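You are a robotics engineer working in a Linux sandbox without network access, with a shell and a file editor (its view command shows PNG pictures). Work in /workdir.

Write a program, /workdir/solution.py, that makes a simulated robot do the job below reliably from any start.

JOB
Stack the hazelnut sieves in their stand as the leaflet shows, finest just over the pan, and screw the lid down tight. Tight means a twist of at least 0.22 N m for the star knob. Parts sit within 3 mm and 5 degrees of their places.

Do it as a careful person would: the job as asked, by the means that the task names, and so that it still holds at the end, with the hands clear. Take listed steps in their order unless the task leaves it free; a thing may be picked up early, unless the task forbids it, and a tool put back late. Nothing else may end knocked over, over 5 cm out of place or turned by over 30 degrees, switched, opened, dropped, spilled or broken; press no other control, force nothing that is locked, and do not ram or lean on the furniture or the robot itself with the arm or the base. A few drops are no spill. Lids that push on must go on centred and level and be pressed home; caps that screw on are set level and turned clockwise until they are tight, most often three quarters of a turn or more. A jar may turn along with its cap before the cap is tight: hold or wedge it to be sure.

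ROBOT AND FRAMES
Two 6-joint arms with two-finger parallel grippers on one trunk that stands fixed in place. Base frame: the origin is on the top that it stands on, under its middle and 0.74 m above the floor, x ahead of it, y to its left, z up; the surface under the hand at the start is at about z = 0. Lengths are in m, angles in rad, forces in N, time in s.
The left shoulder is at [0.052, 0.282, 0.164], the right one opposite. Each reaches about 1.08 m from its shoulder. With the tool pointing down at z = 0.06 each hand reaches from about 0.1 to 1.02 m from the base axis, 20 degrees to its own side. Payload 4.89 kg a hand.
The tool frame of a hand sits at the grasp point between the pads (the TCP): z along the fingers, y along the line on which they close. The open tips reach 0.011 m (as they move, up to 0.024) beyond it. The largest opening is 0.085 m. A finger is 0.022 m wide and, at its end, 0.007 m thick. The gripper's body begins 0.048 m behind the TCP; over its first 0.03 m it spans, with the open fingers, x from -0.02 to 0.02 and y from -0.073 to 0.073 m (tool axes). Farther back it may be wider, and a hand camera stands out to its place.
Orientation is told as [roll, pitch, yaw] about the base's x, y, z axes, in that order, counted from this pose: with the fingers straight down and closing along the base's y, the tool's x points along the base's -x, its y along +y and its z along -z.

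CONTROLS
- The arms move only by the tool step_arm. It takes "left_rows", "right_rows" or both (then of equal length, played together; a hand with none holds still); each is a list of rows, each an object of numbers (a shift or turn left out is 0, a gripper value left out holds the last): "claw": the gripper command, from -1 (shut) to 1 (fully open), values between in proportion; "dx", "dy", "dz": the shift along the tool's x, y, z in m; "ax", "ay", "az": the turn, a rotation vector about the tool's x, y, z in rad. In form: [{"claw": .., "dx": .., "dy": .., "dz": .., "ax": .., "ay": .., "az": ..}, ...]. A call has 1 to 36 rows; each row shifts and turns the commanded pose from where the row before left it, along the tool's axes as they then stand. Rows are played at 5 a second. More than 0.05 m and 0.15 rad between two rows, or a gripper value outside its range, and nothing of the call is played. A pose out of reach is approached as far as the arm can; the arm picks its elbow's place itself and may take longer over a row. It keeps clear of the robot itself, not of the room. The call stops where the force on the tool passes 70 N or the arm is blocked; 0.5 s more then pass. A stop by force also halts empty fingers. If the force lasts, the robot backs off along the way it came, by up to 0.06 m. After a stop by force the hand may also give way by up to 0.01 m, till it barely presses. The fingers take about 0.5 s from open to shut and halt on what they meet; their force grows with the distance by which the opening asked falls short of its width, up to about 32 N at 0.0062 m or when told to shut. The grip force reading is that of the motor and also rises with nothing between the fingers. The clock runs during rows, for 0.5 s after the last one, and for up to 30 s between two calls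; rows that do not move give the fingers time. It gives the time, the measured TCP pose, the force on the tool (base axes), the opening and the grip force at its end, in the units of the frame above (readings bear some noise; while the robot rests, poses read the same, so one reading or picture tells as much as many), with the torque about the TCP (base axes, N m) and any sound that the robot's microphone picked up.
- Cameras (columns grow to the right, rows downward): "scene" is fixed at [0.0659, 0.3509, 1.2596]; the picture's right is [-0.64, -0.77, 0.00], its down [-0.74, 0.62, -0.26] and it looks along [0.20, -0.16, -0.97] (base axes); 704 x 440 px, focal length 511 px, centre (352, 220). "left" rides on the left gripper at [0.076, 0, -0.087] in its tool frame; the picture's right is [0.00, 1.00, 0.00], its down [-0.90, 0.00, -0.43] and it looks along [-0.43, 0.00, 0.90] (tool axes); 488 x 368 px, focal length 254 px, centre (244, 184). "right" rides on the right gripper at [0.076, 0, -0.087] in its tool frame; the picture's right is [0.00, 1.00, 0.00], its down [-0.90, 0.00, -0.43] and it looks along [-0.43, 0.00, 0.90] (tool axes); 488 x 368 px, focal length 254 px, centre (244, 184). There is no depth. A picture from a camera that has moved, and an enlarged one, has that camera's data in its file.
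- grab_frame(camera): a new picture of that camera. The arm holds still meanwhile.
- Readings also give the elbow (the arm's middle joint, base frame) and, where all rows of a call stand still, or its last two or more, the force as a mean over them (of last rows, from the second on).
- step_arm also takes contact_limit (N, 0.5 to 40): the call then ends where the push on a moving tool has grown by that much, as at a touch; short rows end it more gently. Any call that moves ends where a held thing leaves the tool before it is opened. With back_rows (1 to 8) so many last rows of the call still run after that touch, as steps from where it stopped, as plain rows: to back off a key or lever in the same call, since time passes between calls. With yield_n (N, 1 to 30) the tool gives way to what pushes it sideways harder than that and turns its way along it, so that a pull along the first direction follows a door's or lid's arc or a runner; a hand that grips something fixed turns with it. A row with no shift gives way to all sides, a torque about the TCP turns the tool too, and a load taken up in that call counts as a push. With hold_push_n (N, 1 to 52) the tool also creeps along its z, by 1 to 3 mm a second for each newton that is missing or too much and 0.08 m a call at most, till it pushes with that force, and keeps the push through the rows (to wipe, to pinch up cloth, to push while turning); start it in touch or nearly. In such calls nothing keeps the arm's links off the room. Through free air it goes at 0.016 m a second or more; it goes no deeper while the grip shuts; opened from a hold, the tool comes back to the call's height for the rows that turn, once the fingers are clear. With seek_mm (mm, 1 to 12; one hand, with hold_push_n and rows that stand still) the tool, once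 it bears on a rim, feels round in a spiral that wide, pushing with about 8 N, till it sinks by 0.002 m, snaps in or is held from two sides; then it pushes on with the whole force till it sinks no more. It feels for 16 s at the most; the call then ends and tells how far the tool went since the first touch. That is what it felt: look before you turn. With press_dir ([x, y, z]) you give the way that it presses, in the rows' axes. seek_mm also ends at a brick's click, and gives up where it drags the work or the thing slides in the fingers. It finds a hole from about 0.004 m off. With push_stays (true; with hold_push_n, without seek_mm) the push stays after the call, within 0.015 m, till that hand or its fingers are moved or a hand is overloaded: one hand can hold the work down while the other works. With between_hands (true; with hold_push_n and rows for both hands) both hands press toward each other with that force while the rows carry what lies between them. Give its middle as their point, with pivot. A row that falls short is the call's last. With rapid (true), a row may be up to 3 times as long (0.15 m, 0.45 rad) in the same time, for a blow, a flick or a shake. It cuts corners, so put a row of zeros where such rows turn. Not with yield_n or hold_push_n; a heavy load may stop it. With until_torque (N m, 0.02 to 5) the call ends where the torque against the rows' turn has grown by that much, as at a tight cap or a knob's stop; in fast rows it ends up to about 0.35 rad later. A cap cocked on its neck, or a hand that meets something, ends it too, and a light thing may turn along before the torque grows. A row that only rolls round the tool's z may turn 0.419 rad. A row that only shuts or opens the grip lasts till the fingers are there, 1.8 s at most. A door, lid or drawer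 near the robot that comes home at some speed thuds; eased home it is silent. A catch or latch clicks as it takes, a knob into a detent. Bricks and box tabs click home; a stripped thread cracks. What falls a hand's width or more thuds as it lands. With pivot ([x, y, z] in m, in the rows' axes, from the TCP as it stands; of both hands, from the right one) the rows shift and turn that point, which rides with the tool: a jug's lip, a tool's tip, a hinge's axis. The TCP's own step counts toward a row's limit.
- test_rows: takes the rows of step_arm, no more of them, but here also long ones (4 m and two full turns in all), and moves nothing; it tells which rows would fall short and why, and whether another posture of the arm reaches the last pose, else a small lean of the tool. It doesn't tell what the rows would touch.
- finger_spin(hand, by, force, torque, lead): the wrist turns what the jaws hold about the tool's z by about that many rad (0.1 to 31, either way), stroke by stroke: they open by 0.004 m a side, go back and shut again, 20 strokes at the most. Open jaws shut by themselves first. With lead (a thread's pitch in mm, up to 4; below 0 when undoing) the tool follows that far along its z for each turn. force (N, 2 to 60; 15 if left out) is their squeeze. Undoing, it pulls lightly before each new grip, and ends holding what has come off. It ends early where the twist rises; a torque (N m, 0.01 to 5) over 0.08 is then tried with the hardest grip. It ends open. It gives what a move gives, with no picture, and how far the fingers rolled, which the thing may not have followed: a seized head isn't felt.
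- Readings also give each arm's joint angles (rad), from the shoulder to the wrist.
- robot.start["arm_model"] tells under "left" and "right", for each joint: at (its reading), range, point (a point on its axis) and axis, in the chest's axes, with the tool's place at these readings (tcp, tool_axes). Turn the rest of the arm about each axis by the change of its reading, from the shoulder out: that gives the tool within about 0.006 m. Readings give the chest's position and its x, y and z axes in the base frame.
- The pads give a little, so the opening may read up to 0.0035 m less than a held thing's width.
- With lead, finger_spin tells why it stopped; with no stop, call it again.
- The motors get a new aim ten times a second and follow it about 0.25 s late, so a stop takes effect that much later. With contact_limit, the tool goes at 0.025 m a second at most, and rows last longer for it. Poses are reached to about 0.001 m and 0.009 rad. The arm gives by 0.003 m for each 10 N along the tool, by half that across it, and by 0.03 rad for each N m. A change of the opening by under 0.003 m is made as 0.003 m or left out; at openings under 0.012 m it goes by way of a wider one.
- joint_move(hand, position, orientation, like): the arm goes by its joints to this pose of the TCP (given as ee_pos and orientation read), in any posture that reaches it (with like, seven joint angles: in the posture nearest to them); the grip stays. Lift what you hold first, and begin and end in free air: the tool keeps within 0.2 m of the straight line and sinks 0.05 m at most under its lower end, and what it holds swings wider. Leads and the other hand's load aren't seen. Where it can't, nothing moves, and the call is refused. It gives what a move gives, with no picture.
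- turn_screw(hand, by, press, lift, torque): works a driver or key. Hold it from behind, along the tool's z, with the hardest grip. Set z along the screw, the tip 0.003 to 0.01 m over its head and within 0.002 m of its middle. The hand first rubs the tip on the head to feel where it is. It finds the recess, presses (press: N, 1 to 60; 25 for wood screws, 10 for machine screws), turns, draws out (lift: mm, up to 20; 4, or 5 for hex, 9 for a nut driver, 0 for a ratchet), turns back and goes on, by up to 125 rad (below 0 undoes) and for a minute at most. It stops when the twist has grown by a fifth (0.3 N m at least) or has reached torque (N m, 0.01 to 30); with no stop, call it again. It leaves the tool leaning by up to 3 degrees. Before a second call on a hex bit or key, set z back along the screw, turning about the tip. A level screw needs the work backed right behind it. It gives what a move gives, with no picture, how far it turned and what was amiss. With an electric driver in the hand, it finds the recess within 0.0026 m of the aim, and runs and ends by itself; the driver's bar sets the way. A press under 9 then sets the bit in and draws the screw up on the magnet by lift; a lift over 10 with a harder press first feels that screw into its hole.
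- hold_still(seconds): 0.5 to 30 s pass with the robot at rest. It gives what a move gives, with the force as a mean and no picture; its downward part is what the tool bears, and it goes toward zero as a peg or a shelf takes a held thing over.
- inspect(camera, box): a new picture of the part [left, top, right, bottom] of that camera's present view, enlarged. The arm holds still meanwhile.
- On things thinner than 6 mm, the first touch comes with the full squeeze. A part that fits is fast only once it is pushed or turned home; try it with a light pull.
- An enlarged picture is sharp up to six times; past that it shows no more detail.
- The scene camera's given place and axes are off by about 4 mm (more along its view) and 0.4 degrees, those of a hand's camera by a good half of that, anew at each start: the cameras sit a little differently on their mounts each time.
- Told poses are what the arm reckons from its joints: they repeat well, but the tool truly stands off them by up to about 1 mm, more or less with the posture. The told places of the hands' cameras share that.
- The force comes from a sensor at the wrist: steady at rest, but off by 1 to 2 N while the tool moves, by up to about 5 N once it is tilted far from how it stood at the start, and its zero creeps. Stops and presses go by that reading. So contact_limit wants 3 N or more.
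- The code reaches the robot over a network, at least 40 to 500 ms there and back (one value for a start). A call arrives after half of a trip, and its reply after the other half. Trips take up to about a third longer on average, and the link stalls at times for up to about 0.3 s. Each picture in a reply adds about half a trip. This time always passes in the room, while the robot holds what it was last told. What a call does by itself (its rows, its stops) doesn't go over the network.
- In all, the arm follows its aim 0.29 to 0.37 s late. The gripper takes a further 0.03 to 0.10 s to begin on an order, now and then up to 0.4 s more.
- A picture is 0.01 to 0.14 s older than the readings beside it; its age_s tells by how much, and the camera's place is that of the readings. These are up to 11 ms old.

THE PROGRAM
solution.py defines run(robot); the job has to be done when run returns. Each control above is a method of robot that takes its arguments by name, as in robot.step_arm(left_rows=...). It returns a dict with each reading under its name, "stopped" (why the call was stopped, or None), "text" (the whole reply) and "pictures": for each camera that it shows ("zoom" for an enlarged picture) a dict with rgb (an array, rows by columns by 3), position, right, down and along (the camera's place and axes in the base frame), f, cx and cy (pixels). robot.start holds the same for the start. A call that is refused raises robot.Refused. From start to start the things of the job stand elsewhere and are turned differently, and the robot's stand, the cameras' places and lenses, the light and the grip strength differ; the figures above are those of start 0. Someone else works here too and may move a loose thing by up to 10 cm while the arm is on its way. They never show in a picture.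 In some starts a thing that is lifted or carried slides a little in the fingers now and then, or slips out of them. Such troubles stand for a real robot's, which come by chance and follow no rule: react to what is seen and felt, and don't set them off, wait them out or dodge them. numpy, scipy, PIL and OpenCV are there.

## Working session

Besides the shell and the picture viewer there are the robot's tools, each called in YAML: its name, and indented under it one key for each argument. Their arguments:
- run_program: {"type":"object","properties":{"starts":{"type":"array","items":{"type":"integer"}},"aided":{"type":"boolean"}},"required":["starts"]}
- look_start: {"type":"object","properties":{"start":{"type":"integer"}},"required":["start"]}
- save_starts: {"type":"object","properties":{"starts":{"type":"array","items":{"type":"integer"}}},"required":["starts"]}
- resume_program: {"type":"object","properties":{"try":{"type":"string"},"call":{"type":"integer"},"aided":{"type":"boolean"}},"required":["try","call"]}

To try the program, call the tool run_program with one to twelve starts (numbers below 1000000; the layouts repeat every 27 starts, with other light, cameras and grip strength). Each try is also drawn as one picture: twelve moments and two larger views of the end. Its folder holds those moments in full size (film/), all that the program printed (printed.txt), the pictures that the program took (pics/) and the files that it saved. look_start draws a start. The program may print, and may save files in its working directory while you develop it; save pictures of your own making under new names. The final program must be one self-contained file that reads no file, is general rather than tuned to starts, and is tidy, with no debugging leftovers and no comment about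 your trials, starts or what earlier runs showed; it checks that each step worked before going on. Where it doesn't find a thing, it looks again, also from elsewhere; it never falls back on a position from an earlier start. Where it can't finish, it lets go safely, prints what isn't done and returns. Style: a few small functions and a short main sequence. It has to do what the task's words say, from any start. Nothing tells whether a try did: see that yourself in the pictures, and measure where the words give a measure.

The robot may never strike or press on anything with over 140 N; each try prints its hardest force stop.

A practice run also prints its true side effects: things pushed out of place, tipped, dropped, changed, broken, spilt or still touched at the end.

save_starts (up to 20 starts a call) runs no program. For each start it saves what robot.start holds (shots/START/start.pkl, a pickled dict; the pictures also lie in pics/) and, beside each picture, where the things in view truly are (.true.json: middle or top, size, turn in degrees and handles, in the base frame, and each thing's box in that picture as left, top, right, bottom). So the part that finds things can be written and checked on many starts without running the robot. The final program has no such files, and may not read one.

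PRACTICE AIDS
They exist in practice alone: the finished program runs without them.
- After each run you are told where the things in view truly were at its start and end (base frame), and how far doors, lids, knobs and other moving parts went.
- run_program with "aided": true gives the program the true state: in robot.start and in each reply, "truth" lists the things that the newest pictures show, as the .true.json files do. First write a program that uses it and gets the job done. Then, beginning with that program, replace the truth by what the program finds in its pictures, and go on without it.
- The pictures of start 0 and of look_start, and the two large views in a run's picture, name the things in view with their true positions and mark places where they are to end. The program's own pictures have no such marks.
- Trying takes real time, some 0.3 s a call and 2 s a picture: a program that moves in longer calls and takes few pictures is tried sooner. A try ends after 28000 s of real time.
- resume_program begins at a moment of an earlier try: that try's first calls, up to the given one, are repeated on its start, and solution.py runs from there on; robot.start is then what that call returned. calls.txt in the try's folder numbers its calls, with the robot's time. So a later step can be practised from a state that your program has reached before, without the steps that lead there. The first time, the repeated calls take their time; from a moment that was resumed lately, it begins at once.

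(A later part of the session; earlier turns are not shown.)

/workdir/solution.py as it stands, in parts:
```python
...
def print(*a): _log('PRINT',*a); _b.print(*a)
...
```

```bash
cd /workdir; grep -h -B1 "hold_push_n" runs/027_*/log.txt runs/028_*/log.txt runs/029_start56/log.txt runs/029_start85/log.txt | grep -v "^--" | sed -e "s/{'hold_push_n': 6.*}/PRESS/; s/{'contact_limit': 4}/touch/; s/stopped in row/r/; s/(.* hand).*//" | cut -c1-150 | paste - - | awk '{$1=$1};1' | cut -c1-230 | head -110
```

```text
98.8 right touch -> [ 0.2804 -0.0006 0.0662 -0.009 -0.011 1.044 ] op 0.0039 F [-0.1 -0.7 0.6] r 14 101.2 right PRESS -> [ 0.2804 -0.0006 0.0662 -0.009 -0.011 1.044 ] op 0.0039 F [-0.1 -1. 3. ]
131.2 right touch -> [ 0.2787 -0.0016 0.097 0. -0.003 1.044 ] op 0.0039 F [-0.3 -0.2 0.6] r 14 133.5 right PRESS -> [ 0.2787 -0.0016 0.097 0. -0.003 1.044 ] op 0.0039 F [-0.9 -0.3 3. ]
165.5 left touch -> [ 0.281 -0.0018 0.1309 -0.003 0. 1.046 ] op 0.0029 F [0. 1.9 1. ] r 14 167.9 left PRESS -> [ 0.281 -0.0018 0.1308 -0.003 0. 1.046 ] op 0.0029 F [-0.5 2. 4.6]
200.8 right touch -> [ 0.373 -0.0709 0.1615 -0.012 0.398 0.777 ] op 0.0047 F [-0.6 -0.6 1. ] r 14 203.1 right PRESS -> [ 0.373 -0.0709 0.1615 -0.012 0.398 0.777 ] op 0.0047 F [-1.3 -1.6 4. ]
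235.4 left touch -> [ 0.3715 0.011 0.1936 -0.007 0.007 -0.789 ] op 0.0029 F [ 0.1 -1.1 0.9] r 14 237.7 left PRESS -> [ 0.3715 0.0111 0.1936 -0.007 0.007 -0.789 ] op 0.0029 F [-1.2 0.1 5.2]
264.4 left touch -> [ 0.3307 -0.0304 0.2333 0.004 -0.003 0.006 ] op 0.0247 F [ 0.3 0.3 -2.7] r 14 266.8 left PRESS -> [ 0.3308 -0.0305 0.2332 0.002 -0.005 0.006 ] op 0.0247 F [-0.7 1.2 4.4]
296.2 right touch -> [ 0.331 0.0484 0.2497 0.004 -0.002 0.781 ] op 0.0341 F [0.6 1.7 0.3] r 12 298.6 right PRESS -> [ 0.3306 0.0484 0.2497 0.002 -0.005 0.78 ] op 0.0341 F [1.8 2.3 4.5]
304.2 right touch -> [0.3297 0.0469 0.251 0. 0. 0.78 ] op 0.0341 F [ 0.2 -0.4 0.5] r 11 306.6 right PRESS -> [0.3297 0.047 0.251 0.002 0. 0.78 ] op 0.0341 F [-0.7 -0.8 4.7]
312.2 right touch -> [0.3319 0.0491 0.2497 0.002 0. 0.78 ] op 0.0341 F [-0.6 0.8 0.1] r 11 314.6 right PRESS -> [0.3313 0.0493 0.2412 0.007 0. 0.78 ] op 0.0341 F [-4.3 1.2 5.7]
343.1 right touch -> [ 0.3293 -0.1083 0.2489 -0.021 0.185 0.413 ] op 0.0312 F [ 1. -0.3 0.2] r 12 345.5 right PRESS -> [ 0.3292 -0.1084 0.2489 -0.021 0.182 0.414 ] op 0.0312 F [2.2 1.3 4.7]
351.2 right touch -> [ 0.3275 -0.1079 0.2503 -0.024 0.201 0.403 ] op 0.0312 F [-0.2 -0.3 0.8] r 11 353.6 right PRESS -> [ 0.3276 -0.1078 0.2502 -0.024 0.199 0.403 ] op 0.0312 F [-0.9 -0.5 5.3]
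359.4 right touch -> [ 0.3305 -0.1079 0.2489 -0.026 0.192 0.38 ] op 0.0312 F [-0.8 0.4 -0.6] r 12 361.8 right PRESS -> [ 0.3304 -0.1075 0.241 -0.023 0.192 0.38 ] op 0.0317 F [-1.5 1.6 5.4]
109.1 right touch -> [ 0.3237 -0.1158 0.0654 -0.005 -0.004 1.313 ] op 0.0048 F [-0.2 -0.3 1. ] r 14 111.5 right PRESS -> [ 0.3238 -0.1157 0.0654 -0.005 -0.004 1.313 ] op 0.0048 F [-0.8 -0.8 6.5]
184.1 right touch -> [ 0.4371 -0.1151 0.0977 0.002 0. 1.832 ] op 0.0048 F [-0.5 -0.8 1.2] r 14 186.6 right PRESS -> [ 0.4367 -0.1154 0.0977 0.002 0. 1.832 ] op 0.0048 F [-0.3 -1. 3.3]
222.5 left touch -> [ 0.3239 -0.1457 0.1294 0.002 -0.007 -1.307 ] op 0.0027 F [ 0.4 -0.5 1.3] r 14 225.0 left PRESS -> [ 0.3239 -0.1458 0.1293 0.002 -0.007 -1.307 ] op 0.0027 F [-0.4 0. 6. ]
259.6 right touch -> [ 0.3294 -0.1584 0.1615 0.002 0.005 -1.045 ] op 0.0048 F [-0.2 0.1 1. ] r 14 262.0 right PRESS -> [ 0.329 -0.1587 0.1615 0.002 0.005 -1.045 ] op 0.0048 F [0. 0.8 3. ]
294.6 right touch -> [ 0.422 -0.1716 0.1931 0.002 0. 0.791 ] op 0.0027 F [ 0. -0.2 0.8] r 14 297.1 right PRESS -> [ 0.4216 -0.1718 0.1931 0.002 0. 0.789 ] op 0.0027 F [-0.7 0. 3.6]
328.8 left touch -> [ 0.3794 -0.1297 0.233 0. 0.002 0.005 ] op 0.0248 F [ 0.1 -0.3 -1.6] r 14 331.3 left PRESS -> [ 0.3794 -0.1297 0.2329 0. 0. 0.005 ] op 0.0248 F [-0.1 0.2 3.1]
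362.5 right touch -> [ 0.3875 -0.0475 0.2423 -0.012 0.579 0.496 ] op 0.0326 F [ 0.9 -0.2 0.3] r 14 365.0 right PRESS -> [ 0.3876 -0.0475 0.2422 -0.01 0.581 0.496 ] op 0.0323 F [ 0.3 -0.5 5.8]
395.8 right touch -> [ 0.3878 -0.2057 0.2418 0.01 0.599 0.298 ] op 0.0340 F [ 1.4 -1.7 -1.9] r 14 398.3 right PRESS -> [ 0.3878 -0.2053 0.2418 0.014 0.601 0.302 ] op 0.0340 F [ 0.9 -3.8 6.4]
108.9 right touch -> [ 0.3235 0.185 0.0655 -0.005 0. 1.306 ] op 0.0048 F [-0.4 0.2 -0.9] r 14 111.3 right PRESS -> [ 0.3238 0.1855 0.0655 -0.005 0.002 1.306 ] op 0.0048 F [-0.9 -0.8 4.9]
193.8 right touch -> [ 0.3226 0.1842 0.097 -0.007 -0.005 1.307 ] op 0.0048 F [-1.1 -0.4 0.8] r 14 196.2 right PRESS -> [ 0.3227 0.1843 0.097 -0.005 -0.005 1.307 ] op 0.0048 F [-1.9 -1.4 5.1]
233.5 left touch -> [ 0.3248 0.1551 0.1305 0.004 -0.003 -1.307 ] op 0.0044 F [-0.2 -0.4 1. ] r 14 235.9 left PRESS -> [ 0.3249 0.155 0.1305 0.003 -0.004 -1.305 ] op 0.0044 F [-1.2 0.6 4.6]
266.1 left touch -> [ 0.4389 0.1722 0.1608 -0.002 0. -1.568 ] op 0.0040 F [-0.1 -0.8 0.7] r 14 268.5 left PRESS -> [ 0.439 0.1722 0.1608 -0.002 0.002 -1.568 ] op 0.0040 F [-1.1 -0.5 2.9]
299.2 left touch -> [ 0.3381 0.1287 0.1926 0.003 0.002 -0.782 ] op 0.0048 F [-0.2 -0.5 0.9] r 14 301.6 left PRESS -> [ 0.3382 0.1287 0.1926 0.003 0.002 -0.782 ] op 0.0048 F [-1.4 0.6 6. ]
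332.8 left touch -> [ 0.3805 0.171 0.2334 0. -0.002 -0.003 ] op 0.0248 F [ 0. -0.8 -2.1] r 14 335.2 left PRESS -> [ 0.3806 0.171 0.2333 0. -0.002 -0.003 ] op 0.0248 F [-0.6 -0.3 3.2]
365.5 left touch -> [ 0.3792 0.2498 0.2486 -0.004 -0.026 -0.782 ] op 0.0341 F [-0.4 -0.4 -0.9] r 11 367.9 left PRESS -> [ 0.3788 0.2497 0.2404 -0.005 -0.025 -0.782 ] op 0.0341 F [-4.3 -3.1 5.9]
398.9 right touch -> [ 0.3795 0.0914 0.2409 0. -0.018 0.805 ] op 0.0324 F [-1. -0.7 0.5] r 14 401.3 right PRESS -> [ 0.3795 0.0914 0.2404 0.002 -0.019 0.803 ] op 0.0316 F [-1.6 -1.6 4.2]
157.0 right touch -> [ 0.3283 -0.0096 0.0711 0.003 -0.009 -1.044 ] op 0.0048 F [ 0.4 -0.2 -1.3] r 13 159.5 right PRESS -> [ 0.3287 -0.0093 0.0656 0.007 -0.009 -1.046 ] op 0.0048 F [2.8 0.6 2.4]
239.4 right touch -> [0.4374 0.0192 0.1042 0.022 0.001 1.571 ] op 0.0024 F [-0.2 -0.4 -1.4] r 13 241.9 right PRESS -> [0.4369 0.0194 0.1019 0.016 0.005 1.571 ] op 0.0028 F [ 1.6 -0.2 4.4]
278.8 left touch -> [ 0.3242 0.0053 0.1295 0.005 0.003 -1.304 ] op 0.0044 F [-0.4 0.2 0.3] r 14 281.3 left PRESS -> [ 0.3239 0.0058 0.1294 0.005 0.005 -1.305 ] op 0.0044 F [-1.1 0.7 4.7]
314.9 left touch -> [ 0.3286 0.0476 0.1615 -0.005 0.009 1.054 ] op 0.0036 F [ 0.2 -0.1 0.5] r 14 317.3 left PRESS -> [ 0.3282 0.0479 0.1598 -0.005 0.009 1.054 ] op 0.0032 F [ 0. -0.2 -1.4]
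349.3 left touch -> [ 0.42 0.0615 0.1941 -0.002 -0.002 -0.778 ] op 0.0048 F [-0.2 0. 1.1] r 14 351.7 left PRESS -> [ 0.4202 0.0615 0.192 -0.002 -0.005 -0.78 ] op 0.0048 F [-0.2 0.4 2.6]
430.9 left touch -> [ 0.3816 0.0203 0.2339 0.004 0.005 -3.126 ] op 0.0248 F [-0.2 -0.6 -1.5] r 14 433.4 left PRESS -> [ 0.3816 0.0203 0.2338 0.004 0.007 -3.126 ] op 0.0248 F [-0.9 0. 3.3]
441.4 left touch -> [ 0.3817 0.0209 0.2343 0.009 0.007 -3.114 ] op 0.0248 F [-0.3 -0.6 -1.9] r 14 443.9 left PRESS -> [ 0.3818 0.0208 0.234 0.007 0.007 -3.114 ] op 0.0248 F [-1.3 -0.2 3.1]
479.2 right touch -> [ 0.3784 0.0981 0.2502 -0.047 0.192 0.551 ] op 0.0332 F [1.3 1.1 1.1] r 11 481.7 right PRESS -> [ 0.3786 0.0983 0.2497 -0.044 0.187 0.551 ] op 0.0332 F [1.9 3.6 4.9]
488.8 right touch -> [ 0.379 0.0979 0.2414 -0.026 0.171 0.606 ] op 0.0332 F [ 0.5 -0.3 1.3] r 14 491.3 right PRESS -> [ 0.3788 0.0978 0.2413 -0.028 0.164 0.606 ] op 0.0332 F [ 2.3 -0.4 7. ]
526.0 right touch -> [ 0.3726 -0.0625 0.2497 0.028 -0.607 0.475 ] op 0.0324 F [-0.3 0.2 0.2] r 11 528.5 right PRESS -> [ 0.3727 -0.0625 0.2493 0.028 -0.615 0.475 ] op 0.0324 F [1.3 0.5 5.7]
534.9 right touch -> [ 0.3715 -0.0622 0.2506 0.021 -0.606 0.485 ] op 0.0324 F [-1.3 -1.1 0.5] r 11 537.4 right PRESS -> [ 0.3714 -0.0623 0.2505 0.021 -0.611 0.485 ] op 0.0324 F [-1.2 -0.8 4.9]
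544.4 right touch -> [ 0.3732 -0.0621 0.241 0.024 -0.613 0.492 ] op 0.0320 F [-1.4 0.1 0.1] r 14 546.9 right PRESS -> [ 0.3732 -0.0621 0.241 0.024 -0.614 0.49 ] op 0.0320 F [-1.3 -0.1 4.4]
322.8 right touch -> [ 0.4377 0.0174 0.0721 0.006 -0.017 1.566 ] op 0.0031 F [ 0.5 1.4 -1.3] r 14 325.4 right PRESS -> [ 0.4378 0.0173 0.0701 0.009 -0.014 1.564 ] op 0.0031 F [1.7 1.1 3.6]
410.4 right touch -> [ 0.4376 0.0197 0.098 0.011 -0.002 1.569 ] op 0.0036 F [ 0.1 0.3 -0.3] r 14 412.9 right PRESS -> [ 0.4376 0.0198 0.098 0.011 -0.002 1.569 ] op 0.0036 F [-1.8 -0.9 6.4]
452.3 left touch -> [ 0.324 0.0049 0.1292 0.002 -0.002 -1.309 ] op 0.0041 F [-0.4 -1.4 0.4] r 14 454.8 left PRESS -> [ 0.3239 0.0053 0.1292 0. -0.002 -1.311 ] op 0.0041 F [-0.9 -0.9 3. ]
543.4 right touch -> [ 0.3204 0.0186 0.1614 -0.002 -0.002 1.567 ] op 0.0036 F [0.2 0.2 0.2] r 14 545.9 right PRESS -> [ 0.3204 0.0187 0.1614 -0.002 -0.002 1.567 ] op 0.0036 F [-0.6 -0.6 4.6]
580.3 right touch -> [ 0.4198 -0.0224 0.1925 0.009 -0.007 0.785 ] op 0.0043 F [-0.1 1.3 -0.5] r 14 582.8 right PRESS -> [ 0.4198 -0.0224 0.1925 0.007 -0.005 0.785 ] op 0.0043 F [-1.2 0.5 3.8]
616.1 left touch -> [ 0.3795 0.0211 0.2333 0.002 0.001 -0.005 ] op 0.0247 F [-0.3 0. -1.7] r 14 618.7 left PRESS -> [ 0.3796 0.021 0.2332 0. 0. -0.005 ] op 0.0247 F [-0.8 0.2 3. ]
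652.2 right touch -> [ 0.3782 0.0969 0.249 -0.001 0.002 0.731 ] op 0.0341 F [ 0.9 1.1 -1.4] r 12 654.7 right PRESS -> [ 0.3784 0.0969 0.2406 -0.002 0. 0.731 ] op 0.0341 F [ 1.5 -0.8 5.7]
693.3 right touch -> [ 0.3743 -0.0611 0.2496 0.003 -0.421 0.515 ] op 0.0329 F [ 0.3 0.1 -1.6] r 11 695.8 right PRESS -> [ 0.3748 -0.0612 0.2409 0.004 -0.428 0.515 ] op 0.0324 F [2.6 0.2 4.8]
94.1 right touch -> [ 0.3243 0.0855 0.0656 -0.005 0.002 1.304 ] op 0.0036 F [1.1 0.1 1.1] r 14 96.4 right PRESS -> [ 0.3243 0.0855 0.0656 -0.005 0.002 1.304 ] op 0.0036 F [ 0. -0.7 3.4]
161.6 right touch -> [0.4389 0.0676 0.0976 0.005 0.002 1.567 ] op 0.0048 F [0.5 0.5 0.1] r 14 163.8 right PRESS -> [0.4389 0.0676 0.0976 0.005 0.002 1.567 ] op 0.0048 F [-0.4 -0.5 5. ]
196.8 left touch -> [ 0.3235 0.0821 0.1306 -0.017 0.355 -1.827 ] op 0.0043 F [-1.6 -0.1 -0.8] r 14 199.1 left PRESS -> [ 0.3231 0.082 0.1305 -0.017 0.349 -1.828 ] op 0.0043 F [-2.3 -1.7 5.5]
227.1 left touch -> [ 0.4392 0.0703 0.1612 -0.002 0. -1.569 ] op 0.0041 F [-1.2 -0.9 1.8] r 14 229.3 left PRESS -> [ 0.4392 0.0703 0.1612 -0.002 0. -1.569 ] op 0.0041 F [-1.6 -1. 3.6]
291.4 left touch -> [ 0.339 0.0279 0.1946 0.003 0.002 -0.782 ] op 0.0043 F [-0.8 -0.9 1.2] r 14 293.6 left PRESS -> [ 0.339 0.0278 0.1946 0.003 0.002 -0.782 ] op 0.0043 F [-1.7 0.3 6.3]
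328.3 left touch -> [0.3783 0.0697 0.2329 0. 0.002 0.002 ] op 0.0247 F [-0.6 -0.8 -2. ] r 14 330.6 left PRESS -> [0.3784 0.0696 0.2329 0. 0. 0.002 ] op 0.0247 F [-1.5 -0.1 2.8]
400.2 right touch -> [0.3854 0.1536 0.2511 0.071 0.491 0.37 ] op 0.0204 F [-4.9 12. -2.9] r 12 402.4 right PRESS -> [0.385 0.1537 0.2494 0.073 0.483 0.375 ] op 0.0204 F [-5. 13.9 4.6]
463.4 right touch -> [ 0.3809 0.1473 0.2411 0.005 -0.021 1.44 ] op 0.0317 F [-0.1 0. 0.9] r 14 465.6 right PRESS -> [ 0.3809 0.1473 0.2411 0.003 -0.025 1.44 ] op 0.0317 F [-0.8 2.9 4.8]
105.5 right touch -> [ 0.2732 -0.0148 0.0658 -0.003 -0.004 1.312 ] op 0.0045 F [0.5 0.2 1.6] r 14 107.9 right PRESS -> [ 0.2732 -0.0146 0.0658 -0.003 -0.004 1.312 ] op 0.0045 F [ 0.3 -0.1 3.9]
140.1 right touch -> [ 0.2733 -0.0154 0.0974 -0.001 0.005 1.309 ] op 0.0045 F [-0.2 0.3 1.6] r 14 142.5 right PRESS -> [ 0.2734 -0.0153 0.0974 -0.004 0.009 1.309 ] op 0.0045 F [-1.4 -1.2 5.6]
178.3 left touch -> [ 0.2782 -0.0014 0.1301 -0.005 0.002 1.047 ] op 0.0045 F [-0.2 -0.1 0.8] r 14 180.8 left PRESS -> [ 0.2782 -0.0014 0.1301 -0.004 0.002 1.047 ] op 0.0045 F [-0.8 0.5 3.4]
215.5 right touch -> [ 0.3731 -0.0686 0.1615 -0.021 0.4 0.784 ] op 0.0048 F [0.7 0.3 0.3] r 14 217.9 right PRESS -> [ 0.3737 -0.0684 0.1614 -0.021 0.4 0.785 ] op 0.0048 F [-0.5 -0.9 6.9]
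252.8 left touch -> [ 0.3692 0.0117 0.1924 0.002 -0.002 -0.782 ] op 0.0031 F [-0.4 0.3 0.1] r 14 255.2 left PRESS -> [ 0.3693 0.0116 0.1924 0.002 -0.002 -0.782 ] op 0.0031 F [-1.4 1.3 5.5]
284.4 left touch -> [ 0.3286 -0.0297 0.2333 0.002 0.007 0.005 ] op 0.0249 F [-0.4 0.5 -1.8] r 14 286.8 left PRESS -> [ 0.3287 -0.0298 0.2333 0.002 0.007 0.005 ] op 0.0249 F [-0.8 0.9 3. ]
103.4 right touch -> [ 0.3234 -0.1149 0.0655 -0.003 -0.003 1.299 ] op 0.0047 F [-0.3 -0.1 -1.2] r 14 105.8 right PRESS -> [ 0.3234 -0.1149 0.0652 -0.003 -0.003 1.299 ] op 0.0047 F [0.5 0.8 2.1]
135.3 right touch -> [ 0.3291 -0.1009 0.0976 -0.007 0. 1.037 ] op 0.0039 F [-0.1 0.1 0.4] r 14 137.7 right PRESS -> [ 0.3291 -0.1009 0.0976 -0.007 0. 1.037 ] op 0.0039 F [-0.6 -0.8 2.6]
171.5 left touch -> [ 0.3245 -0.1472 0.1297 0. -0.002 -1.313 ] op 0.0027 F [ 1.1 -0.6 0.3] r 14 173.9 left PRESS -> [ 0.3239 -0.1464 0.1297 0. -0.003 -1.313 ] op 0.0027 F [ 0.7 -0.3 4.2]
205.9 right touch -> [ 0.3289 -0.1574 0.1616 0.004 0.004 -1.054 ] op 0.0027 F [-0.6 -0.4 -1.5] r 14 208.3 right PRESS -> [ 0.329 -0.1573 0.1613 0.004 0.002 -1.054 ] op 0.0027 F [-2.2 -1.5 5.7]
239.0 right touch -> [ 0.4204 -0.172 0.1931 0. 0. 0.78 ] op 0.0023 F [-0.7 0.1 -1.3] r 14 241.4 right PRESS -> [ 0.4203 -0.1721 0.1928 0. 0. 0.78 ] op 0.0023 F [0.6 0.9 5. ]
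270.5 left touch -> [ 0.3808 -0.1306 0.2335 0.003 0. -0.007 ] op 0.0250 F [ 0.2 0.2 -2.9] r 14 272.8 left PRESS -> [ 0.3808 -0.1306 0.2335 0.002 0. -0.007 ] op 0.0250 F [-1.3 1.2 3.7]
129.2 right touch -> [ 0.2734 0.0348 0.065 -0.005 0.003 1.316 ] op 0.0043 F [-0.4 -1.2 2.5] r 14 131.7 right PRESS -> [ 0.2734 0.0349 0.065 -0.005 0.004 1.314 ] op 0.0043 F [-0.6 -1.5 4.3]
162.9 right touch -> [ 0.2735 0.0351 0.0976 -0.011 -0.002 1.318 ] op 0.0043 F [ 0.4 -0.3 0.9] r 14 165.3 right PRESS -> [ 0.2735 0.0351 0.0976 -0.011 -0.002 1.318 ] op 0.0043 F [-0.3 -1.3 5.1]
201.6 left touch -> [ 0.2735 0.0042 0.1297 0.004 -0.002 -1.308 ] op 0.0036 F [-0.3 -0.1 1. ] r 14 204.1 left PRESS -> [ 0.2735 0.0042 0.1297 0.004 -0.002 -1.308 ] op 0.0036 F [-0.3 0. 3.2]
235.1 left touch -> [ 0.388 0.0217 0.1609 -0.005 0. -1.569 ] op 0.0041 F [-0.4 -0.2 1.1] r 14 237.6 left PRESS -> [ 0.388 0.0217 0.1609 -0.005 0. -1.569 ] op 0.0041 F [-1. 0.1 3.2]
268.5 left touch -> [ 0.2727 0.0056 0.193 0.009 0. -1.309 ] op 0.0043 F [-0.3 -0.3 1.2] r 14 271.0 left PRESS -> [ 0.2727 0.0056 0.193 0.009 0. -1.309 ] op 0.0043 F [-0.6 0. 2.9]
300.2 left touch -> [0.3297 0.0202 0.2339 0.005 0.003 0. ] op 0.0248 F [-0.1 -0.2 -1.9] r 14 302.7 left PRESS -> [ 0.3297 0.0202 0.2339 0.005 0.002 -0. ] op 0.0248 F [-0.7 0.7 3.3]
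165.2 right touch -> [ 0.3866 -0.0447 0.0656 0. -0.002 -1.836 ] op 0.0044 F [-0.1 -0.6 0.8] r 14 167.6 right PRESS -> [ 0.3862 -0.045 0.0656 0. -0.002 -1.836 ] op 0.0044 F [-1.2 -0.9 6.4]
201.1 right touch -> [ 0.3867 -0.0449 0.0968 0. 0.002 -1.836 ] op 0.0039 F [-0.1 -0.3 0.7] r 14 203.5 right PRESS -> [ 0.3867 -0.0449 0.0968 0. 0.002 -1.836 ] op 0.0039 F [-0.8 -0.9 3.2]
236.5 left touch -> [ 0.2806 -0.0019 0.1302 -0.007 -0.004 1.047 ] op 0.0039 F [ 1. -0.3 0. ] r 14 238.9 left PRESS -> [ 0.2806 -0.0019 0.1302 -0.007 -0.004 1.046 ] op 0.0039 F [0.2 1.1 5.9]
271.3 right touch -> [ 0.3733 -0.0704 0.1627 -0.002 0.319 0.784 ] op 0.0039 F [-0.1 -0.3 0.7] r 14 273.7 right PRESS -> [ 0.3733 -0.0703 0.1627 -0.002 0.319 0.784 ] op 0.0039 F [-1. -0.9 3.2]
306.5 left touch -> [ 0.3713 0.011 0.1927 -0.004 0.002 -0.789 ] op 0.0023 F [-0.6 0.5 0.4] r 14 308.8 left PRESS -> [ 0.3715 0.011 0.1915 -0.004 0.002 -0.789 ] op 0.0029 F [-0.4 0.7 3. ]
335.4 left touch -> [ 0.3292 -0.0299 0.2336 0.004 0. 0.009 ] op 0.0247 F [ 0.4 -0.5 -2.4] r 14 337.7 left PRESS -> [ 0.3292 -0.0299 0.2336 0.004 0. 0.009 ] op 0.0247 F [-0.3 0.4 2.9]
108.8 right touch -> [ 0.2736 -0.0142 0.0658 -0.003 -0.003 1.305 ] op 0.0045 F [0.5 0.4 0.6] r 14 111.2 right PRESS -> [ 0.2737 -0.0139 0.0658 -0.003 -0.003 1.305 ] op 0.0045 F [-0.1 -0.4 3.9]
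142.8 right touch -> [ 0.2733 -0.016 0.0977 -0.005 0. 1.306 ] op 0.0039 F [0.4 0.6 0.2] r 14 145.2 right PRESS -> [ 0.2733 -0.0159 0.0977 -0.005 0. 1.306 ] op 0.0039 F [-0.8 -0.7 5.1]
180.9 left touch -> [ 0.2792 -0.0017 0.1301 -0.002 -0.002 1.041 ] op 0.0039 F [0. 0.1 1.3] r 14 183.3 left PRESS -> [ 0.2793 -0.0018 0.1301 -0.002 -0.002 1.041 ] op 0.0039 F [0.1 1.5 4.3]
220.5 right touch -> [ 0.2839 -0.0672 0.1703 -0.004 -0.41 -0.791 ] op 0.0045 F [-0.3 0.9 -1.3] r 12 223.0 right PRESS -> [ 0.2844 -0.0673 0.1684 0.002 -0.4 -0.792 ] op 0.0048 F [-0.5 0. 4.6]
230.2 right touch -> [ 0.2848 -0.0669 0.1622 -0.014 -0.426 -0.786 ] op 0.0045 F [ 0.3 0.9 -1.5] r 14 232.7 right PRESS -> [ 0.2852 -0.0669 0.1615 -0.012 -0.42 -0.787 ] op 0.0045 F [-0.3 0.3 4.3]
307.7 left touch -> [ 0.37 0.0118 0.1934 0. 0. -0.787 ] op 0.0031 F [-0.1 0.2 0.5] r 14 310.1 left PRESS -> [ 0.3694 0.0117 0.1932 0. 0. -0.787 ] op 0.0031 F [-1. 1.1 5.4]
339.6 left touch -> [ 0.3287 -0.0298 0.2328 0.002 0. -0.002 ] op 0.0249 F [-0.5 0.4 -1.9] r 14 342.0 left PRESS -> [ 0.3288 -0.0299 0.2327 0.002 0. -0.002 ] op 0.0249 F [-1.5 1.6 5.2]
111.4 right touch -> [ 0.3233 0.1843 0.066 -0.005 -0.004 1.313 ] op 0.0048 F [-0.8 -0.8 0.8] r 14 113.8 right PRESS -> [ 0.3234 0.1845 0.066 -0.005 -0.004 1.311 ] op 0.0048 F [-0.6 -1.1 4.7]
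152.4 right touch -> [ 0.4387 0.1693 0.0975 0.002 -0.003 1.572 ] op 0.0023 F [-0.8 -0.5 0.4] r 14 154.8 right PRESS -> [ 0.4387 0.1693 0.0975 0.002 -0.003 1.572 ] op 0.0023 F [-1.7 -1.3 4.9]
192.8 left touch -> [ 0.3241 0.1546 0.13 0.001 0.002 -1.305 ] op 0.0040 F [-0.1 0.2 1.5] r 14 195.2 left PRESS -> [ 0.3242 0.1545 0.13 0.001 0.002 -1.305 ] op 0.0040 F [-0.6 0.5 4.3]
226.2 left touch -> [ 0.4388 0.1727 0.161 -0.003 0. -1.564 ] op 0.0036 F [-0.2 -0.5 0.9] r 14 228.6 left PRESS -> [ 0.4384 0.173 0.161 -0.003 0. -1.564 ] op 0.0036 F [-1.1 -0.1 3.6]
259.9 left touch -> [ 0.4208 0.2132 0.1933 -0.002 0.004 -0.778 ] op 0.0048 F [-0.3 -1. 0.9] r 14 262.4 left PRESS -> [ 0.4208 0.2131 0.1933 -0.002 0.003 -0.78 ] op 0.0048 F [-0.9 -0.6 3.2]
293.2 left touch -> [ 0.3791 0.1711 0.2335 -0.002 -0.007 0.009 ] op 0.0248 F [ 0.4 -0.3 -1.7] r 14 295.6 left PRESS -> [ 0.3792 0.171 0.2334 0. -0.002 0.009 ] op 0.0248 F [-0.5 0.5 3.2]
```

View /workdir/dev/o1.png

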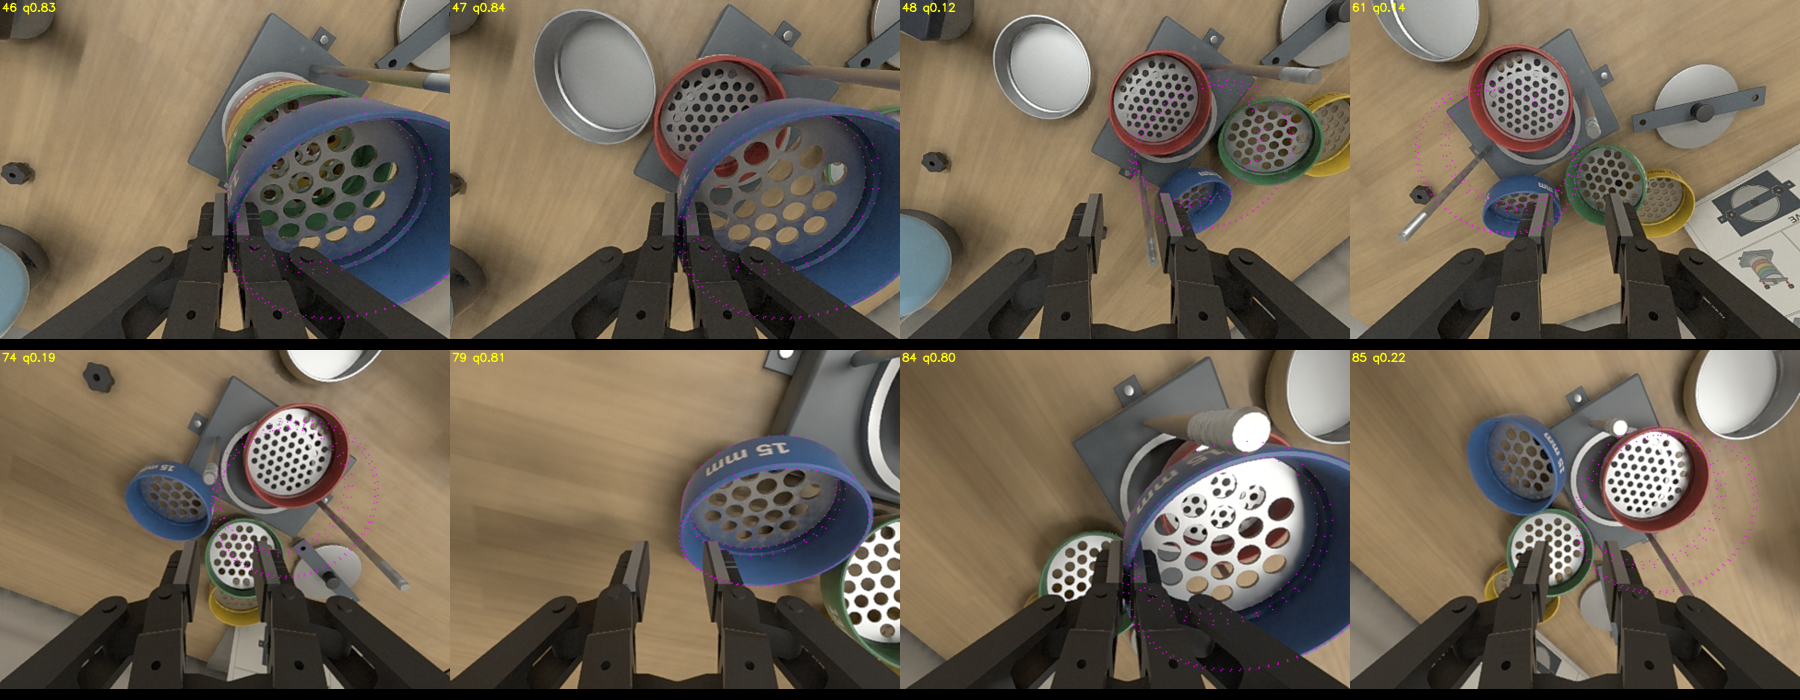

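```bash
cd /workdir; sed -n 145,158p runs/029_start67/calls.txt; sed -n 1,5p runs/029_start90/calls.txt; grep -n " 11[0-9]\.\| 12[0-3]\.\| 3[56][0-9]\." runs/029_start90/calls.txt; ls runs/029_start90/pics | head; ls dev/*.py | tr '\n' ' '
```

```text
145 239.6 s grab_frame
146 240.4 s test_rows
147 244.1 s step_arm
148 244.2 s grab_frame
149 246.1 s step_arm
150 246.3 s grab_frame
151 247.9 s step_arm
152 251.6 s step_arm
153 254.3 s step_arm
154 254.6 s grab_frame
155 256.3 s step_arm
156 257.6 s step_arm
157 257.8 s grab_frame
158 260.3 s step_arm
1 0.2 s test_rows
2 2.1 s step_arm
3 2.5 s grab_frame
4 3.2 s test_rows
5 4.9 s step_arm
59:59 111.2 s step_arm
60:60 111.5 s grab_frame
61:61 113.3 s step_arm
62:62 116.5 s step_arm
63:63 119.0 s step_arm
64:64 119.4 s grab_frame
65:65 121.2 s step_arm
66:66 122.5 s step_arm
67:67 122.8 s grab_frame
200:200 351.0 s step_arm
201:201 351.3 s grab_frame
202:202 352.6 s test_rows
203:203 356.0 s step_arm
204:204 356.3 s grab_frame
205:205 358.4 s step_arm
206:206 358.8 s grab_frame
207:207 360.4 s step_arm
208:208 364.3 s step_arm
209:209 366.8 s step_arm
210:210 367.1 s grab_frame
211:211 368.8 s step_arm
212:212 369.1 s grab_frame
000_left.json
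000_left.png
000_right.json
000_right.png
000_scene.json
000_scene.png
003_left.json
003_left.png
006_right.json
006_right.png
dev/arm0.py dev/ba.py dev/ba2.py dev/col.py dev/ed.py dev/kin.py dev/lay.py dev/lib.py dev/log.py dev/main_dims.py dev/main_drop.py dev/main_fall.py dev/main_test.py dev/mm.py dev/mont.py dev/sf.py dev/t.py dev/t1.py dev/t10.py dev/t11.py dev/t12.py dev/t13.py dev/t14.py dev/t15.py dev/t16.py dev/t17.py dev/t18.py dev/t19.py dev/t2.py dev/t20.py dev/t21.py dev/t22.py dev/t23.py dev/t24.py dev/t25.py dev/t26.py dev/t3.py dev/t4.py dev/t5.py dev/t6.py dev/t7.py dev/t8.py dev/t9.py dev/u.py dev/x0.py dev/x1.py 
```

```bash
cd /workdir; cat > dev/r_a.py <<'E'
import numpy as np
def show(tag,r,h='left'):
    print(tag,r['time'],r[h+'_ee_pos'],r[h+'_orientation'],'F',r[h+'_contact_force'],'T',r[h+'_ft_torque'],r[h+'_opening'],r['stopped'])
    for t in r.get('truth') or []:
        print('     ',t)
def run(robot):
    print(list(robot.start.keys()))
    show('start',robot.start)
    r=robot.step_arm(left_rows=[{'dz':0.}]*8,hold_push_n=6,press_dir=[0,-0.009,1]); show('press',r); print(r['text'])
    r=robot.grab_frame(camera='scene'); print(r.get('truth'))
E
cp dev/r_a.py solution.py; cat dev/main_dims.py | head -40; cat shots/*/pics/000_scene.true.json 2>/dev/null | head -c 1800
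```

```text
def run(robot):
    np.set_printoptions(precision=4,suppress=True)
    cell=Cell(robot)
    import time; t=time.process_time()
    pictures=survey(cell); note_fixtures(cell,pictures); note_parts(cell,pictures)
    print('walls',np.round(cell.walls,3),'leaflet',cell.leaflet.min(0)[:2],cell.leaflet.max(0)[:2],'stand',cell.stand,time.process_time()-t)
    for n in LOOSE: print(n,[a[[0,1,5]].round(3).tolist() for a in cell.loose[n]])
    for arm in cell.arms:
        measure_stand(cell,arm); print(arm.name,arm.mount,arm.stand)
        for n in (('lid','yellow') if arm.side==1 else ('pan','red','knob')):
            at=max(cell.loose[n],key=lambda a:apart(a,arm.shoulder))
            for w in (0,2.1,-2.1):
                for z in (.075,.2):
                    try:
                        a,p=cell.choose([(0,arm,pose(at[0],at[1],z if n!='knob' else z-.02,yaw=w))],.05)
                        if z>.1 and w: continue
                        cell.travel(arm,p,opening=.085); arm.look()
                    except Trouble as e: print(n,w,e)
    print(time.process_time()-t)
{"time_s": 0.0, "things": [{"name": "sieve pan", "centre": [0.574, -0.33, 0.02], "size": [0.121, 0.121, 0.04], "yaw": -96.0, "tilt": 0, "foot_top_z": [0.0, 0.04], "box": [405, 22, 450, 67]}, {"name": "red sieve", "centre": [0.582, -0.018, 0.02], "size": [0.121, 0.121, 0.04], "yaw": -130.0, "tilt": 0, "foot_top_z": [0.0, 0.04], "box": [314, 85, 359, 131]}, {"name": "yellow sieve", "centre": [0.373, 0.525, 0.02], "size": [0.121, 0.121, 0.04], "yaw": 171.0, "tilt": 0, "foot_top_z": [0.0, 0.04], "box": [187, 278, 229, 326]}, {"name": "green sieve", "centre": [0.236, -0.158, 0.02], "size": [0.121, 0.121, 0.04], "yaw": -18.0, "tilt": 0, "foot_top_z": [0.0, 0.04], "box": [440, 148, 489, 196]}, {"name": "blue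 sieve", "centre": [0.201, 0.294, 0.02], "size": [0.121, 0.121, 0.04], "yaw": -142.0, "tilt": 0, "foot_top_z": [0.0, 0.04], "box": [310, 269, 342, 318]}, {"name": "sieve lid", "centre": [0.501, 0.282, 0.019], "size": [0.184, 0.12, 0.038], "yaw": -92.0, "tilt": 0, "foot_top_z": [0.0, 0.038], "box": [231, 177, 297, 226]}, {"name": "star knob", "centre": [0.289, -0.374, 0.01], "size": [0.034, 0.034, 0.02], "yaw": 140.0, "tilt": 0, "foot_top_z": [0.0, 0.02], "box": [503, 103, 516, 117]}, {"name": "star knob", "centre": [0.441, -0.333, 0.01], "size": [0.034, 0.034, 0.02], "yaw": 149.0, "tilt": 0, "foot_top_z": [0.0, 0.02], "box": [453, 73, 466, 86]}, {"name": "leaflet", "centre": [0.703, 0.456, 0.133], "size": [0.42, 0.193, 0.265], "yaw": -92.0, "tilt": 0, "foot_top_z": [0.0, 0.265], "box": [17, 117, 252, 263]}]}{"time_s": 0.0, "things": [{"name": "sieve pan", "centre": [0.386, -0.251, 0.02], "size": [0.121, 0.121, 0.04], "yaw": 176.0, "tilt": 0, "foot_top_z": [0.0, 0.04], "box": [358, 195, 401, 223]}, {"name": "red sieve", "centre": [0.587, -0.186, 0.02], "size": [0.121, 0.121,
```

resume_program:
  try: "029_start67"
  call: 152
  aided: true

```text
start 67: the program ran to its end; ended at 255 s after 2 calls; force stops 1, the hardest at 93 N; side effects: sv blue is still touched; picture: runs/030_start67/film.png
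truly, at the start (base frame, m): sieve pan middle [0.504, -0.392, 0.02], turned -72.0 degrees; red sieve middle [0.5, -0.046, 0.02], turned 47.0 degrees; yellow sieve middle [0.34, 0.486, 0.02], turned 83.0 degrees; green sieve middle [0.144, -0.024, 0.02], turned 96.0 degrees; blue sieve middle [0.193, 0.203, 0.02], turned -124.0 degrees; sieve lid middle [0.436, 0.226, 0.019], turned 73.0 degrees; star knob middle [0.055, -0.223, 0.01], turned 27.0 degrees; leaflet middle [0.645, 0.344, 0.133], turned -88.0 degrees
truly, at the end (base frame, m): sieve pan middle [0.163, -0.007, 0.027], turned -4.0 degrees; red sieve middle [0.3, 0.03, 0.058], turned 84.0 degrees; yellow sieve middle [0.547, 0.113, 0.02], turned -5.0 degrees; green sieve middle [0.462, 0.069, 0.046], turned 56.0 degrees; blue sieve middle [0.33, 0.018, 0.179], turned 176.0 degrees; sieve lid middle [0.436, 0.226, 0.019], turned 73.0 degrees; star knob middle [0.343, -0.221, 0.01], turned 49.0 degrees
1, 0.087]}
      {'name': 'green sieve', 'centre': [0.483, 0.078, 0.049], 'size': [0.121, 0.121, 0.04], 'yaw': 66.0, 'tilt': 26, 'foot_top_z': [-0.006, 0.103]}
      {'name': 'blue sieve', 'centre': [0.329, 0.02, 0.176], 'size': [0.121, 0.121, 0.04], 'yaw': 176.0, 'tilt': 2, 'foot_top_z': [0.152, 0.199]}
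      {'name': 'sieve lid', 'centre': [0.436, 0.226, 0.019], 'size': [0.184, 0.12, 0.038], 'yaw': 73.0, 'tilt': 0, 'foot_top_z': [0.0, 0.038]}
      {'name': 'star knob', 'centre': [0.055, -0.223, 0.01], 'size': [0.034, 0.034, 0.02], 'yaw': 27.0, 'tilt': 0, 'foot_top_z': [0.0, 0.02]}
time: 254.3
left_ee_pos: [0.279, -0.0101, 0.1915]
left_orientation: [0.007, 0.002, -1.046]
left_contact_force: [-0.5, 0.1, -0.6]
left_mean force: [-0.41, 0.57, 4.43]
left_ft_torque: [-0.05, -0.02, 0.01]
left_opening: 0.0028
left_gripper_force: 21.8
left_joint angles: [0.822, 0.01, 0.0, 1.969, 1.977, 1.58, -0.223]
left_elbow: [0.058, 0.4119, 0.589]
right_ee_pos: [0.4186, -0.4003, 0.4188]
right_orientation: [0.0, 0.005, -0.007]
right_contact_force: [-0.1, -0.1, 0.4]
right_mean force: [-0.06, 0.31, 0.24]
right_ft_torque: [0.01, 0.01, 0.0]
right_opening: 0.03
right_gripper_force: 0.0
right_joint angles: [-0.326, -0.349, 0.0, 1.667, 1.312, 1.571, -0.321]
right_elbow: [-0.075, -0.367, 0.5629]
left joints allow a turn about the tool's z of: [2.793, -3.142]
chest position: [0.0001, 0.0, 0.164]
chest axes: [[1.0, 0.0, 0.0], [0.0, 1.0, 0.0], [0.0, 0.0, 1.0]]
stops so far: 1, the hardest at 93 N
stopped in row 8 (left hand): the force on the tool passed its limit at 93 N (the readings are from after the stop); the commanded pose is now the measured one
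[{'name': 'sieve pan', 'centre': [0.167, -0.002, 0.029], 'size': [0.121, 0.121, 0.04], 'yaw': -17.0, 'tilt': 8, 'foot_top_z': [-0.001, 0.06]}, {'name': 'red sieve', 'centre': [0.297, 0.031, 0.067], 'size': [0.121, 0.121, 0.04], 'yaw': 84.0, 'tilt': 15, 'foot_top_z': [0.026, 0.107]}, {'name': 'yellow sieve', 'centre': [0.557, 0.116, 0.03], 'size': [0.121, 0.121, 0.04], 'yaw': -7.0, 'tilt': 10, 'foot_top_z': [-0.005, 0.065]}, {'name': 'green sieve', 'centre': [0.479, 0.078, 0.049], 'size': [0.121, 0.121, 0.04], 'yaw': 60.0, 'tilt': 29, 'foot_top_z': [-0.008, 0.106]}, {'name': 'blue sieve', 'centre': [0.33, 0.019, 0.179], 'size': [0.121, 0.121, 0.04], 'yaw': 176.0, 'tilt': 2, 'foot_top_z': [0.155, 0.202]}, {'name': 'sieve lid', 'centre': [0.436, 0.226, 0.019], 'size': [0.184, 0.12, 0.038], 'yaw': 73.0, 'tilt': 0, 'foot_top_z': [0.0, 0.038]}]
```

```bash
cd /workdir; cat > dev/r_lib.py <<'E'
import numpy as np
_f=open('log.txt','w')
def P(*a): print(*a,file=_f,flush=True)
def show(tag,r,h='left',truth=True):
    P(tag,r['time'],r[h+'_ee_pos'],r[h+'_orientation'],'F',r[h+'_contact_force'],r.get(h+'_mean force'),'T',r[h+'_ft_torque'],r[h+'_opening'],(r['stopped'] or '')[:80],[l for l in r['text'].split('\n') if 'heard' in l])
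    if truth: P('      ',' | '.join('%s %s y%d t%d'%(t['name'].replace('sieve','').strip(),t['centre'],t['yaw'],t['tilt']) for t in r.get('truth') or [] if 'sieve' in t['name'] and abs(t['centre'][2]-.019)>.002))
E
cat dev/r_lib.py - > solution.py <<'E'
def run(robot):
    show('start',robot.start)
    for i in range(6):
        r=robot.hold_still(seconds=0.5); show('hold',r)
    for i in range(8):
        r=robot.step_arm(left_rows=[{'dz':0.}]*2,hold_push_n=6,press_dir=[0,-0.009,1]); show('press',r)
    r=robot.grab_frame(camera='scene'); P(r.get('truth'))
E
```

```text
(no output)
```

resume_program:
  try: "029_start67"
  call: 152
  aided: true

```text
start 67: the program ran to its end; ended at 270 s after 15 calls; force stops 1, the hardest at 108 N; side effects: sv blue is still touched; picture: runs/031_start67/film.png
truly, at the start (base frame, m): sieve pan middle [0.504, -0.392, 0.02], turned -72.0 degrees; red sieve middle [0.5, -0.046, 0.02], turned 47.0 degrees; yellow sieve middle [0.34, 0.486, 0.02], turned 83.0 degrees; green sieve middle [0.144, -0.024, 0.02], turned 96.0 degrees; blue sieve middle [0.193, 0.203, 0.02], turned -124.0 degrees; sieve lid middle [0.436, 0.226, 0.019], turned 73.0 degrees; star knob middle [0.055, -0.223, 0.01], turned 27.0 degrees; leaflet middle [0.645, 0.344, 0.133], turned -88.0 degrees
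truly, at the end (base frame, m): sieve pan middle [0.328, 0.019, 0.055], turned 10.0 degrees; red sieve middle [0.331, 0.02, 0.086], turned 123.0 degrees; yellow sieve middle [0.342, 0.029, 0.124], turned -20.0 degrees; green sieve middle [0.338, 0.025, 0.155], turned 55.0 degrees; blue sieve middle [0.328, 0.018, 0.19], turned 177.0 degrees; sieve lid middle [0.436, 0.226, 0.019], turned 73.0 degrees; star knob middle [0.055, -0.223, 0.01], turned 27.0 degrees; star knob middle [0.343, -0.221, 0.01], turned 49.0 degrees
```

```bash
cd /workdir; cat $(ls -d runs/* | tail -1)/log.txt | cut -c1-260
```

```text
start 251.6 [0.2787, -0.0097, 0.193] [0.009, 0.0, -1.046] F [0.3, 0.0, 0.7] None T [-0.02, 0.03, 0.03] 0.0028 stopped in row 14 (left hand): the force on the tool changed by as much as was a []
       pan [0.33, 0.019, 0.05] y5 t0 | red [0.33, 0.02, 0.082] y122 t0 | yellow [0.33, 0.02, 0.114] y-22 t0 | green [0.33, 0.02, 0.146] y53 t0 | blue [0.329, 0.02, 0.178] y176 t0
hold 252.8 [0.2787, -0.0097, 0.193] [0.009, 0.0, -1.046] F [0.2, -0.2, 0.5] [0.2, -0.03, 0.64] T [0.0, 0.03, 0.03] 0.0028  []
       pan [0.33, 0.019, 0.05] y5 t0 | red [0.33, 0.02, 0.082] y122 t0 | yellow [0.33, 0.02, 0.114] y-22 t0 | green [0.33, 0.02, 0.146] y53 t0 | blue [0.329, 0.02, 0.178] y176 t0
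hold 253.9 [0.2787, -0.0097, 0.193] [0.009, 0.0, -1.046] F [0.2, -0.1, 0.5] [0.15, 0.0, 0.59] T [-0.01, 0.03, 0.02] 0.0028  []
       pan [0.33, 0.019, 0.05] y5 t0 | red [0.33, 0.02, 0.082] y122 t0 | yellow [0.33, 0.02, 0.114] y-22 t0 | green [0.33, 0.02, 0.146] y53 t0 | blue [0.329, 0.02, 0.178] y176 t0
hold 255.1 [0.2787, -0.0097, 0.193] [0.009, 0.0, -1.046] F [0.1, -0.1, 0.5] [0.11, 0.01, 0.59] T [-0.01, 0.02, 0.02] 0.0028  []
       pan [0.33, 0.019, 0.05] y5 t0 | red [0.33, 0.02, 0.082] y122 t0 | yellow [0.33, 0.02, 0.114] y-22 t0 | green [0.33, 0.02, 0.146] y53 t0 | blue [0.329, 0.02, 0.178] y176 t0
hold 256.3 [0.2787, -0.0097, 0.193] [0.009, 0.0, -1.046] F [0.1, -0.1, 0.5] [0.06, 0.02, 0.55] T [0.0, 0.04, 0.02] 0.0028  []
       pan [0.33, 0.019, 0.05] y5 t0 | red [0.33, 0.02, 0.082] y122 t0 | yellow [0.33, 0.02, 0.114] y-22 t0 | green [0.33, 0.02, 0.146] y53 t0 | blue [0.329, 0.02, 0.178] y176 t0
hold 257.5 [0.2787, -0.0097, 0.193] [0.009, 0.0, -1.046] F [-0.1, 0.1, 0.6] [0.03, 0.01, 0.54] T [-0.02, 0.02, 0.03] 0.0028  []
       pan [0.33, 0.019, 0.05] y5 t0 | red [0.33, 0.02, 0.082] y122 t0 | yellow [0.33, 0.02, 0.114] y-22 t0 | green [0.33, 0.02, 0.146] y53 t0 | blue [0.329, 0.02, 0.178] y176 t0
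hold 258.7 [0.2787, -0.0097, 0.193] [0.009, 0.0, -1.046] F [-0.1, 0.1, 0.8] [-0.01, 0.03, 0.53] T [-0.02, 0.02, 0.02] 0.0028  []
       pan [0.33, 0.019, 0.05] y5 t0 | red [0.33, 0.02, 0.082] y122 t0 | yellow [0.33, 0.02, 0.114] y-22 t0 | green [0.33, 0.02, 0.146] y53 t0 | blue [0.329, 0.02, 0.178] y176 t0
press 259.9 [0.2787, -0.0097, 0.193] [0.009, 0.002, -1.046] F [-0.8, 1.0, 5.3] [-0.48, 0.68, 3.76] T [0.01, 0.05, 0.02] 0.0028  []
       pan [0.33, 0.019, 0.05] y5 t0 | red [0.33, 0.02, 0.082] y122 t0 | yellow [0.33, 0.02, 0.114] y-22 t0 | green [0.33, 0.02, 0.146] y53 t0 | blue [0.329, 0.02, 0.178] y176 t0
press 261.5 [0.2784, -0.0122, 0.199] [0.044, 0.008, -1.042] F [-1.5, 1.8, 7.6] [-1.48, -0.66, 6.95] T [0.57, -0.45, 0.13] 0.0032 stopped in row 2 (left hand): the force on the tool passed its limit at 108 N (t []
       pan [0.328, 0.019, 0.055] y10 t4 | red [0.331, 0.02, 0.086] y123 t4 | yellow [0.343, 0.03, 0.124] y-20 t12 | green [0.338, 0.025, 0.155] y55 t12 | blue [0.329, 0.018, 0.19] y177 t5
press 262.8 [0.2784, -0.0122, 0.1994] [0.04, 0.007, -1.044] F [-0.3, 0.6, 6.0] [-0.26, 0.79, 6.32] T [0.48, -0.41, 0.08] 0.0028  []
       pan [0.328, 0.019, 0.054] y10 t4 | red [0.331, 0.02, 0.086] y123 t4 | yellow [0.343, 0.03, 0.124] y-20 t12 | green [0.338, 0.025, 0.155] y55 t12 | blue [0.329, 0.018, 0.19] y177 t4
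press 264.1 [0.2782, -0.0124, 0.1997] [0.039, 0.007, -1.044] F [-0.2, 0.5, 5.7] [-0.12, 0.49, 5.63] T [0.45, -0.36, 0.06] 0.0028  []
       pan [0.328, 0.019, 0.054] y10 t4 | red [0.331, 0.02, 0.086] y123 t4 | yellow [0.343, 0.029, 0.124] y-20 t12 | green [0.337, 0.025, 0.155] y55 t12 | blue [0.328, 0.018, 0.19] y177 t4
press 265.4 [0.2779, -0.0125, 0.2001] [0.034, 0.005, -1.044] F [-2.0, 0.2, 5.5] [-0.79, 0.2, 5.13] T [0.34, -0.33, 0.06] 0.0028  []
       pan [0.328, 0.019, 0.054] y10 t4 | red [0.331, 0.02, 0.086] y123 t4 | yellow [0.343, 0.029, 0.124] y-20 t12 | green [0.337, 0.025, 0.155] y55 t12 | blue [0.328, 0.018, 0.19] y177 t4
press 266.6 [0.278, -0.0122, 0.2004] [0.032, 0.005, -1.044] F [-1.1, 0.0, 3.9] [-1.49, 0.09, 4.69] T [0.28, -0.25, 0.07] 0.0028  []
       pan [0.328, 0.019, 0.054] y10 t4 | red [0.331, 0.02, 0.086] y123 t4 | yellow [0.343, 0.029, 0.124] y-20 t12 | green [0.337, 0.025, 0.155] y55 t12 | blue [0.328, 0.018, 0.19] y177 t3
press 267.9 [0.278, -0.0122, 0.2003] [0.032, 0.003, -1.044] F [-2.1, 0.1, 5.3] [-1.72, 0.1, 4.71] T [0.28, -0.29, 0.07] 0.0028  []
       pan [0.328, 0.019, 0.054] y10 t4 | red [0.331, 0.02, 0.086] y123 t4 | yellow [0.343, 0.029, 0.124] y-20 t12 | green [0.338, 0.025, 0.155] y55 t12 | blue [0.328, 0.018, 0.19] y177 t3
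press 269.2 [0.2781, -0.0122, 0.2003] [0.032, 0.003, -1.044] F [-2.0, 0.3, 5.1] [-2.03, 0.1, 5.13] T [0.26, -0.29, 0.07] 0.0028  []
       pan [0.328, 0.019, 0.055] y10 t4 | red [0.331, 0.02, 0.086] y123 t4 | yellow [0.342, 0.029, 0.124] y-20 t12 | green [0.338, 0.025, 0.155] y55 t12 | blue [0.328, 0.018, 0.19] y177 t3
[{'name': 'sieve pan', 'centre': [0.328, 0.019, 0.055], 'size': [0.121, 0.121, 0.04], 'yaw': 10.0, 'tilt': 4, 'foot_top_z': [0.028, 0.081]}, {'name': 'red sieve', 'centre': [0.331, 0.02, 0.086], 'size': [0.121, 0.121, 0.04], 'yaw': 123.0, 'tilt': 4, 'foot_top_
```

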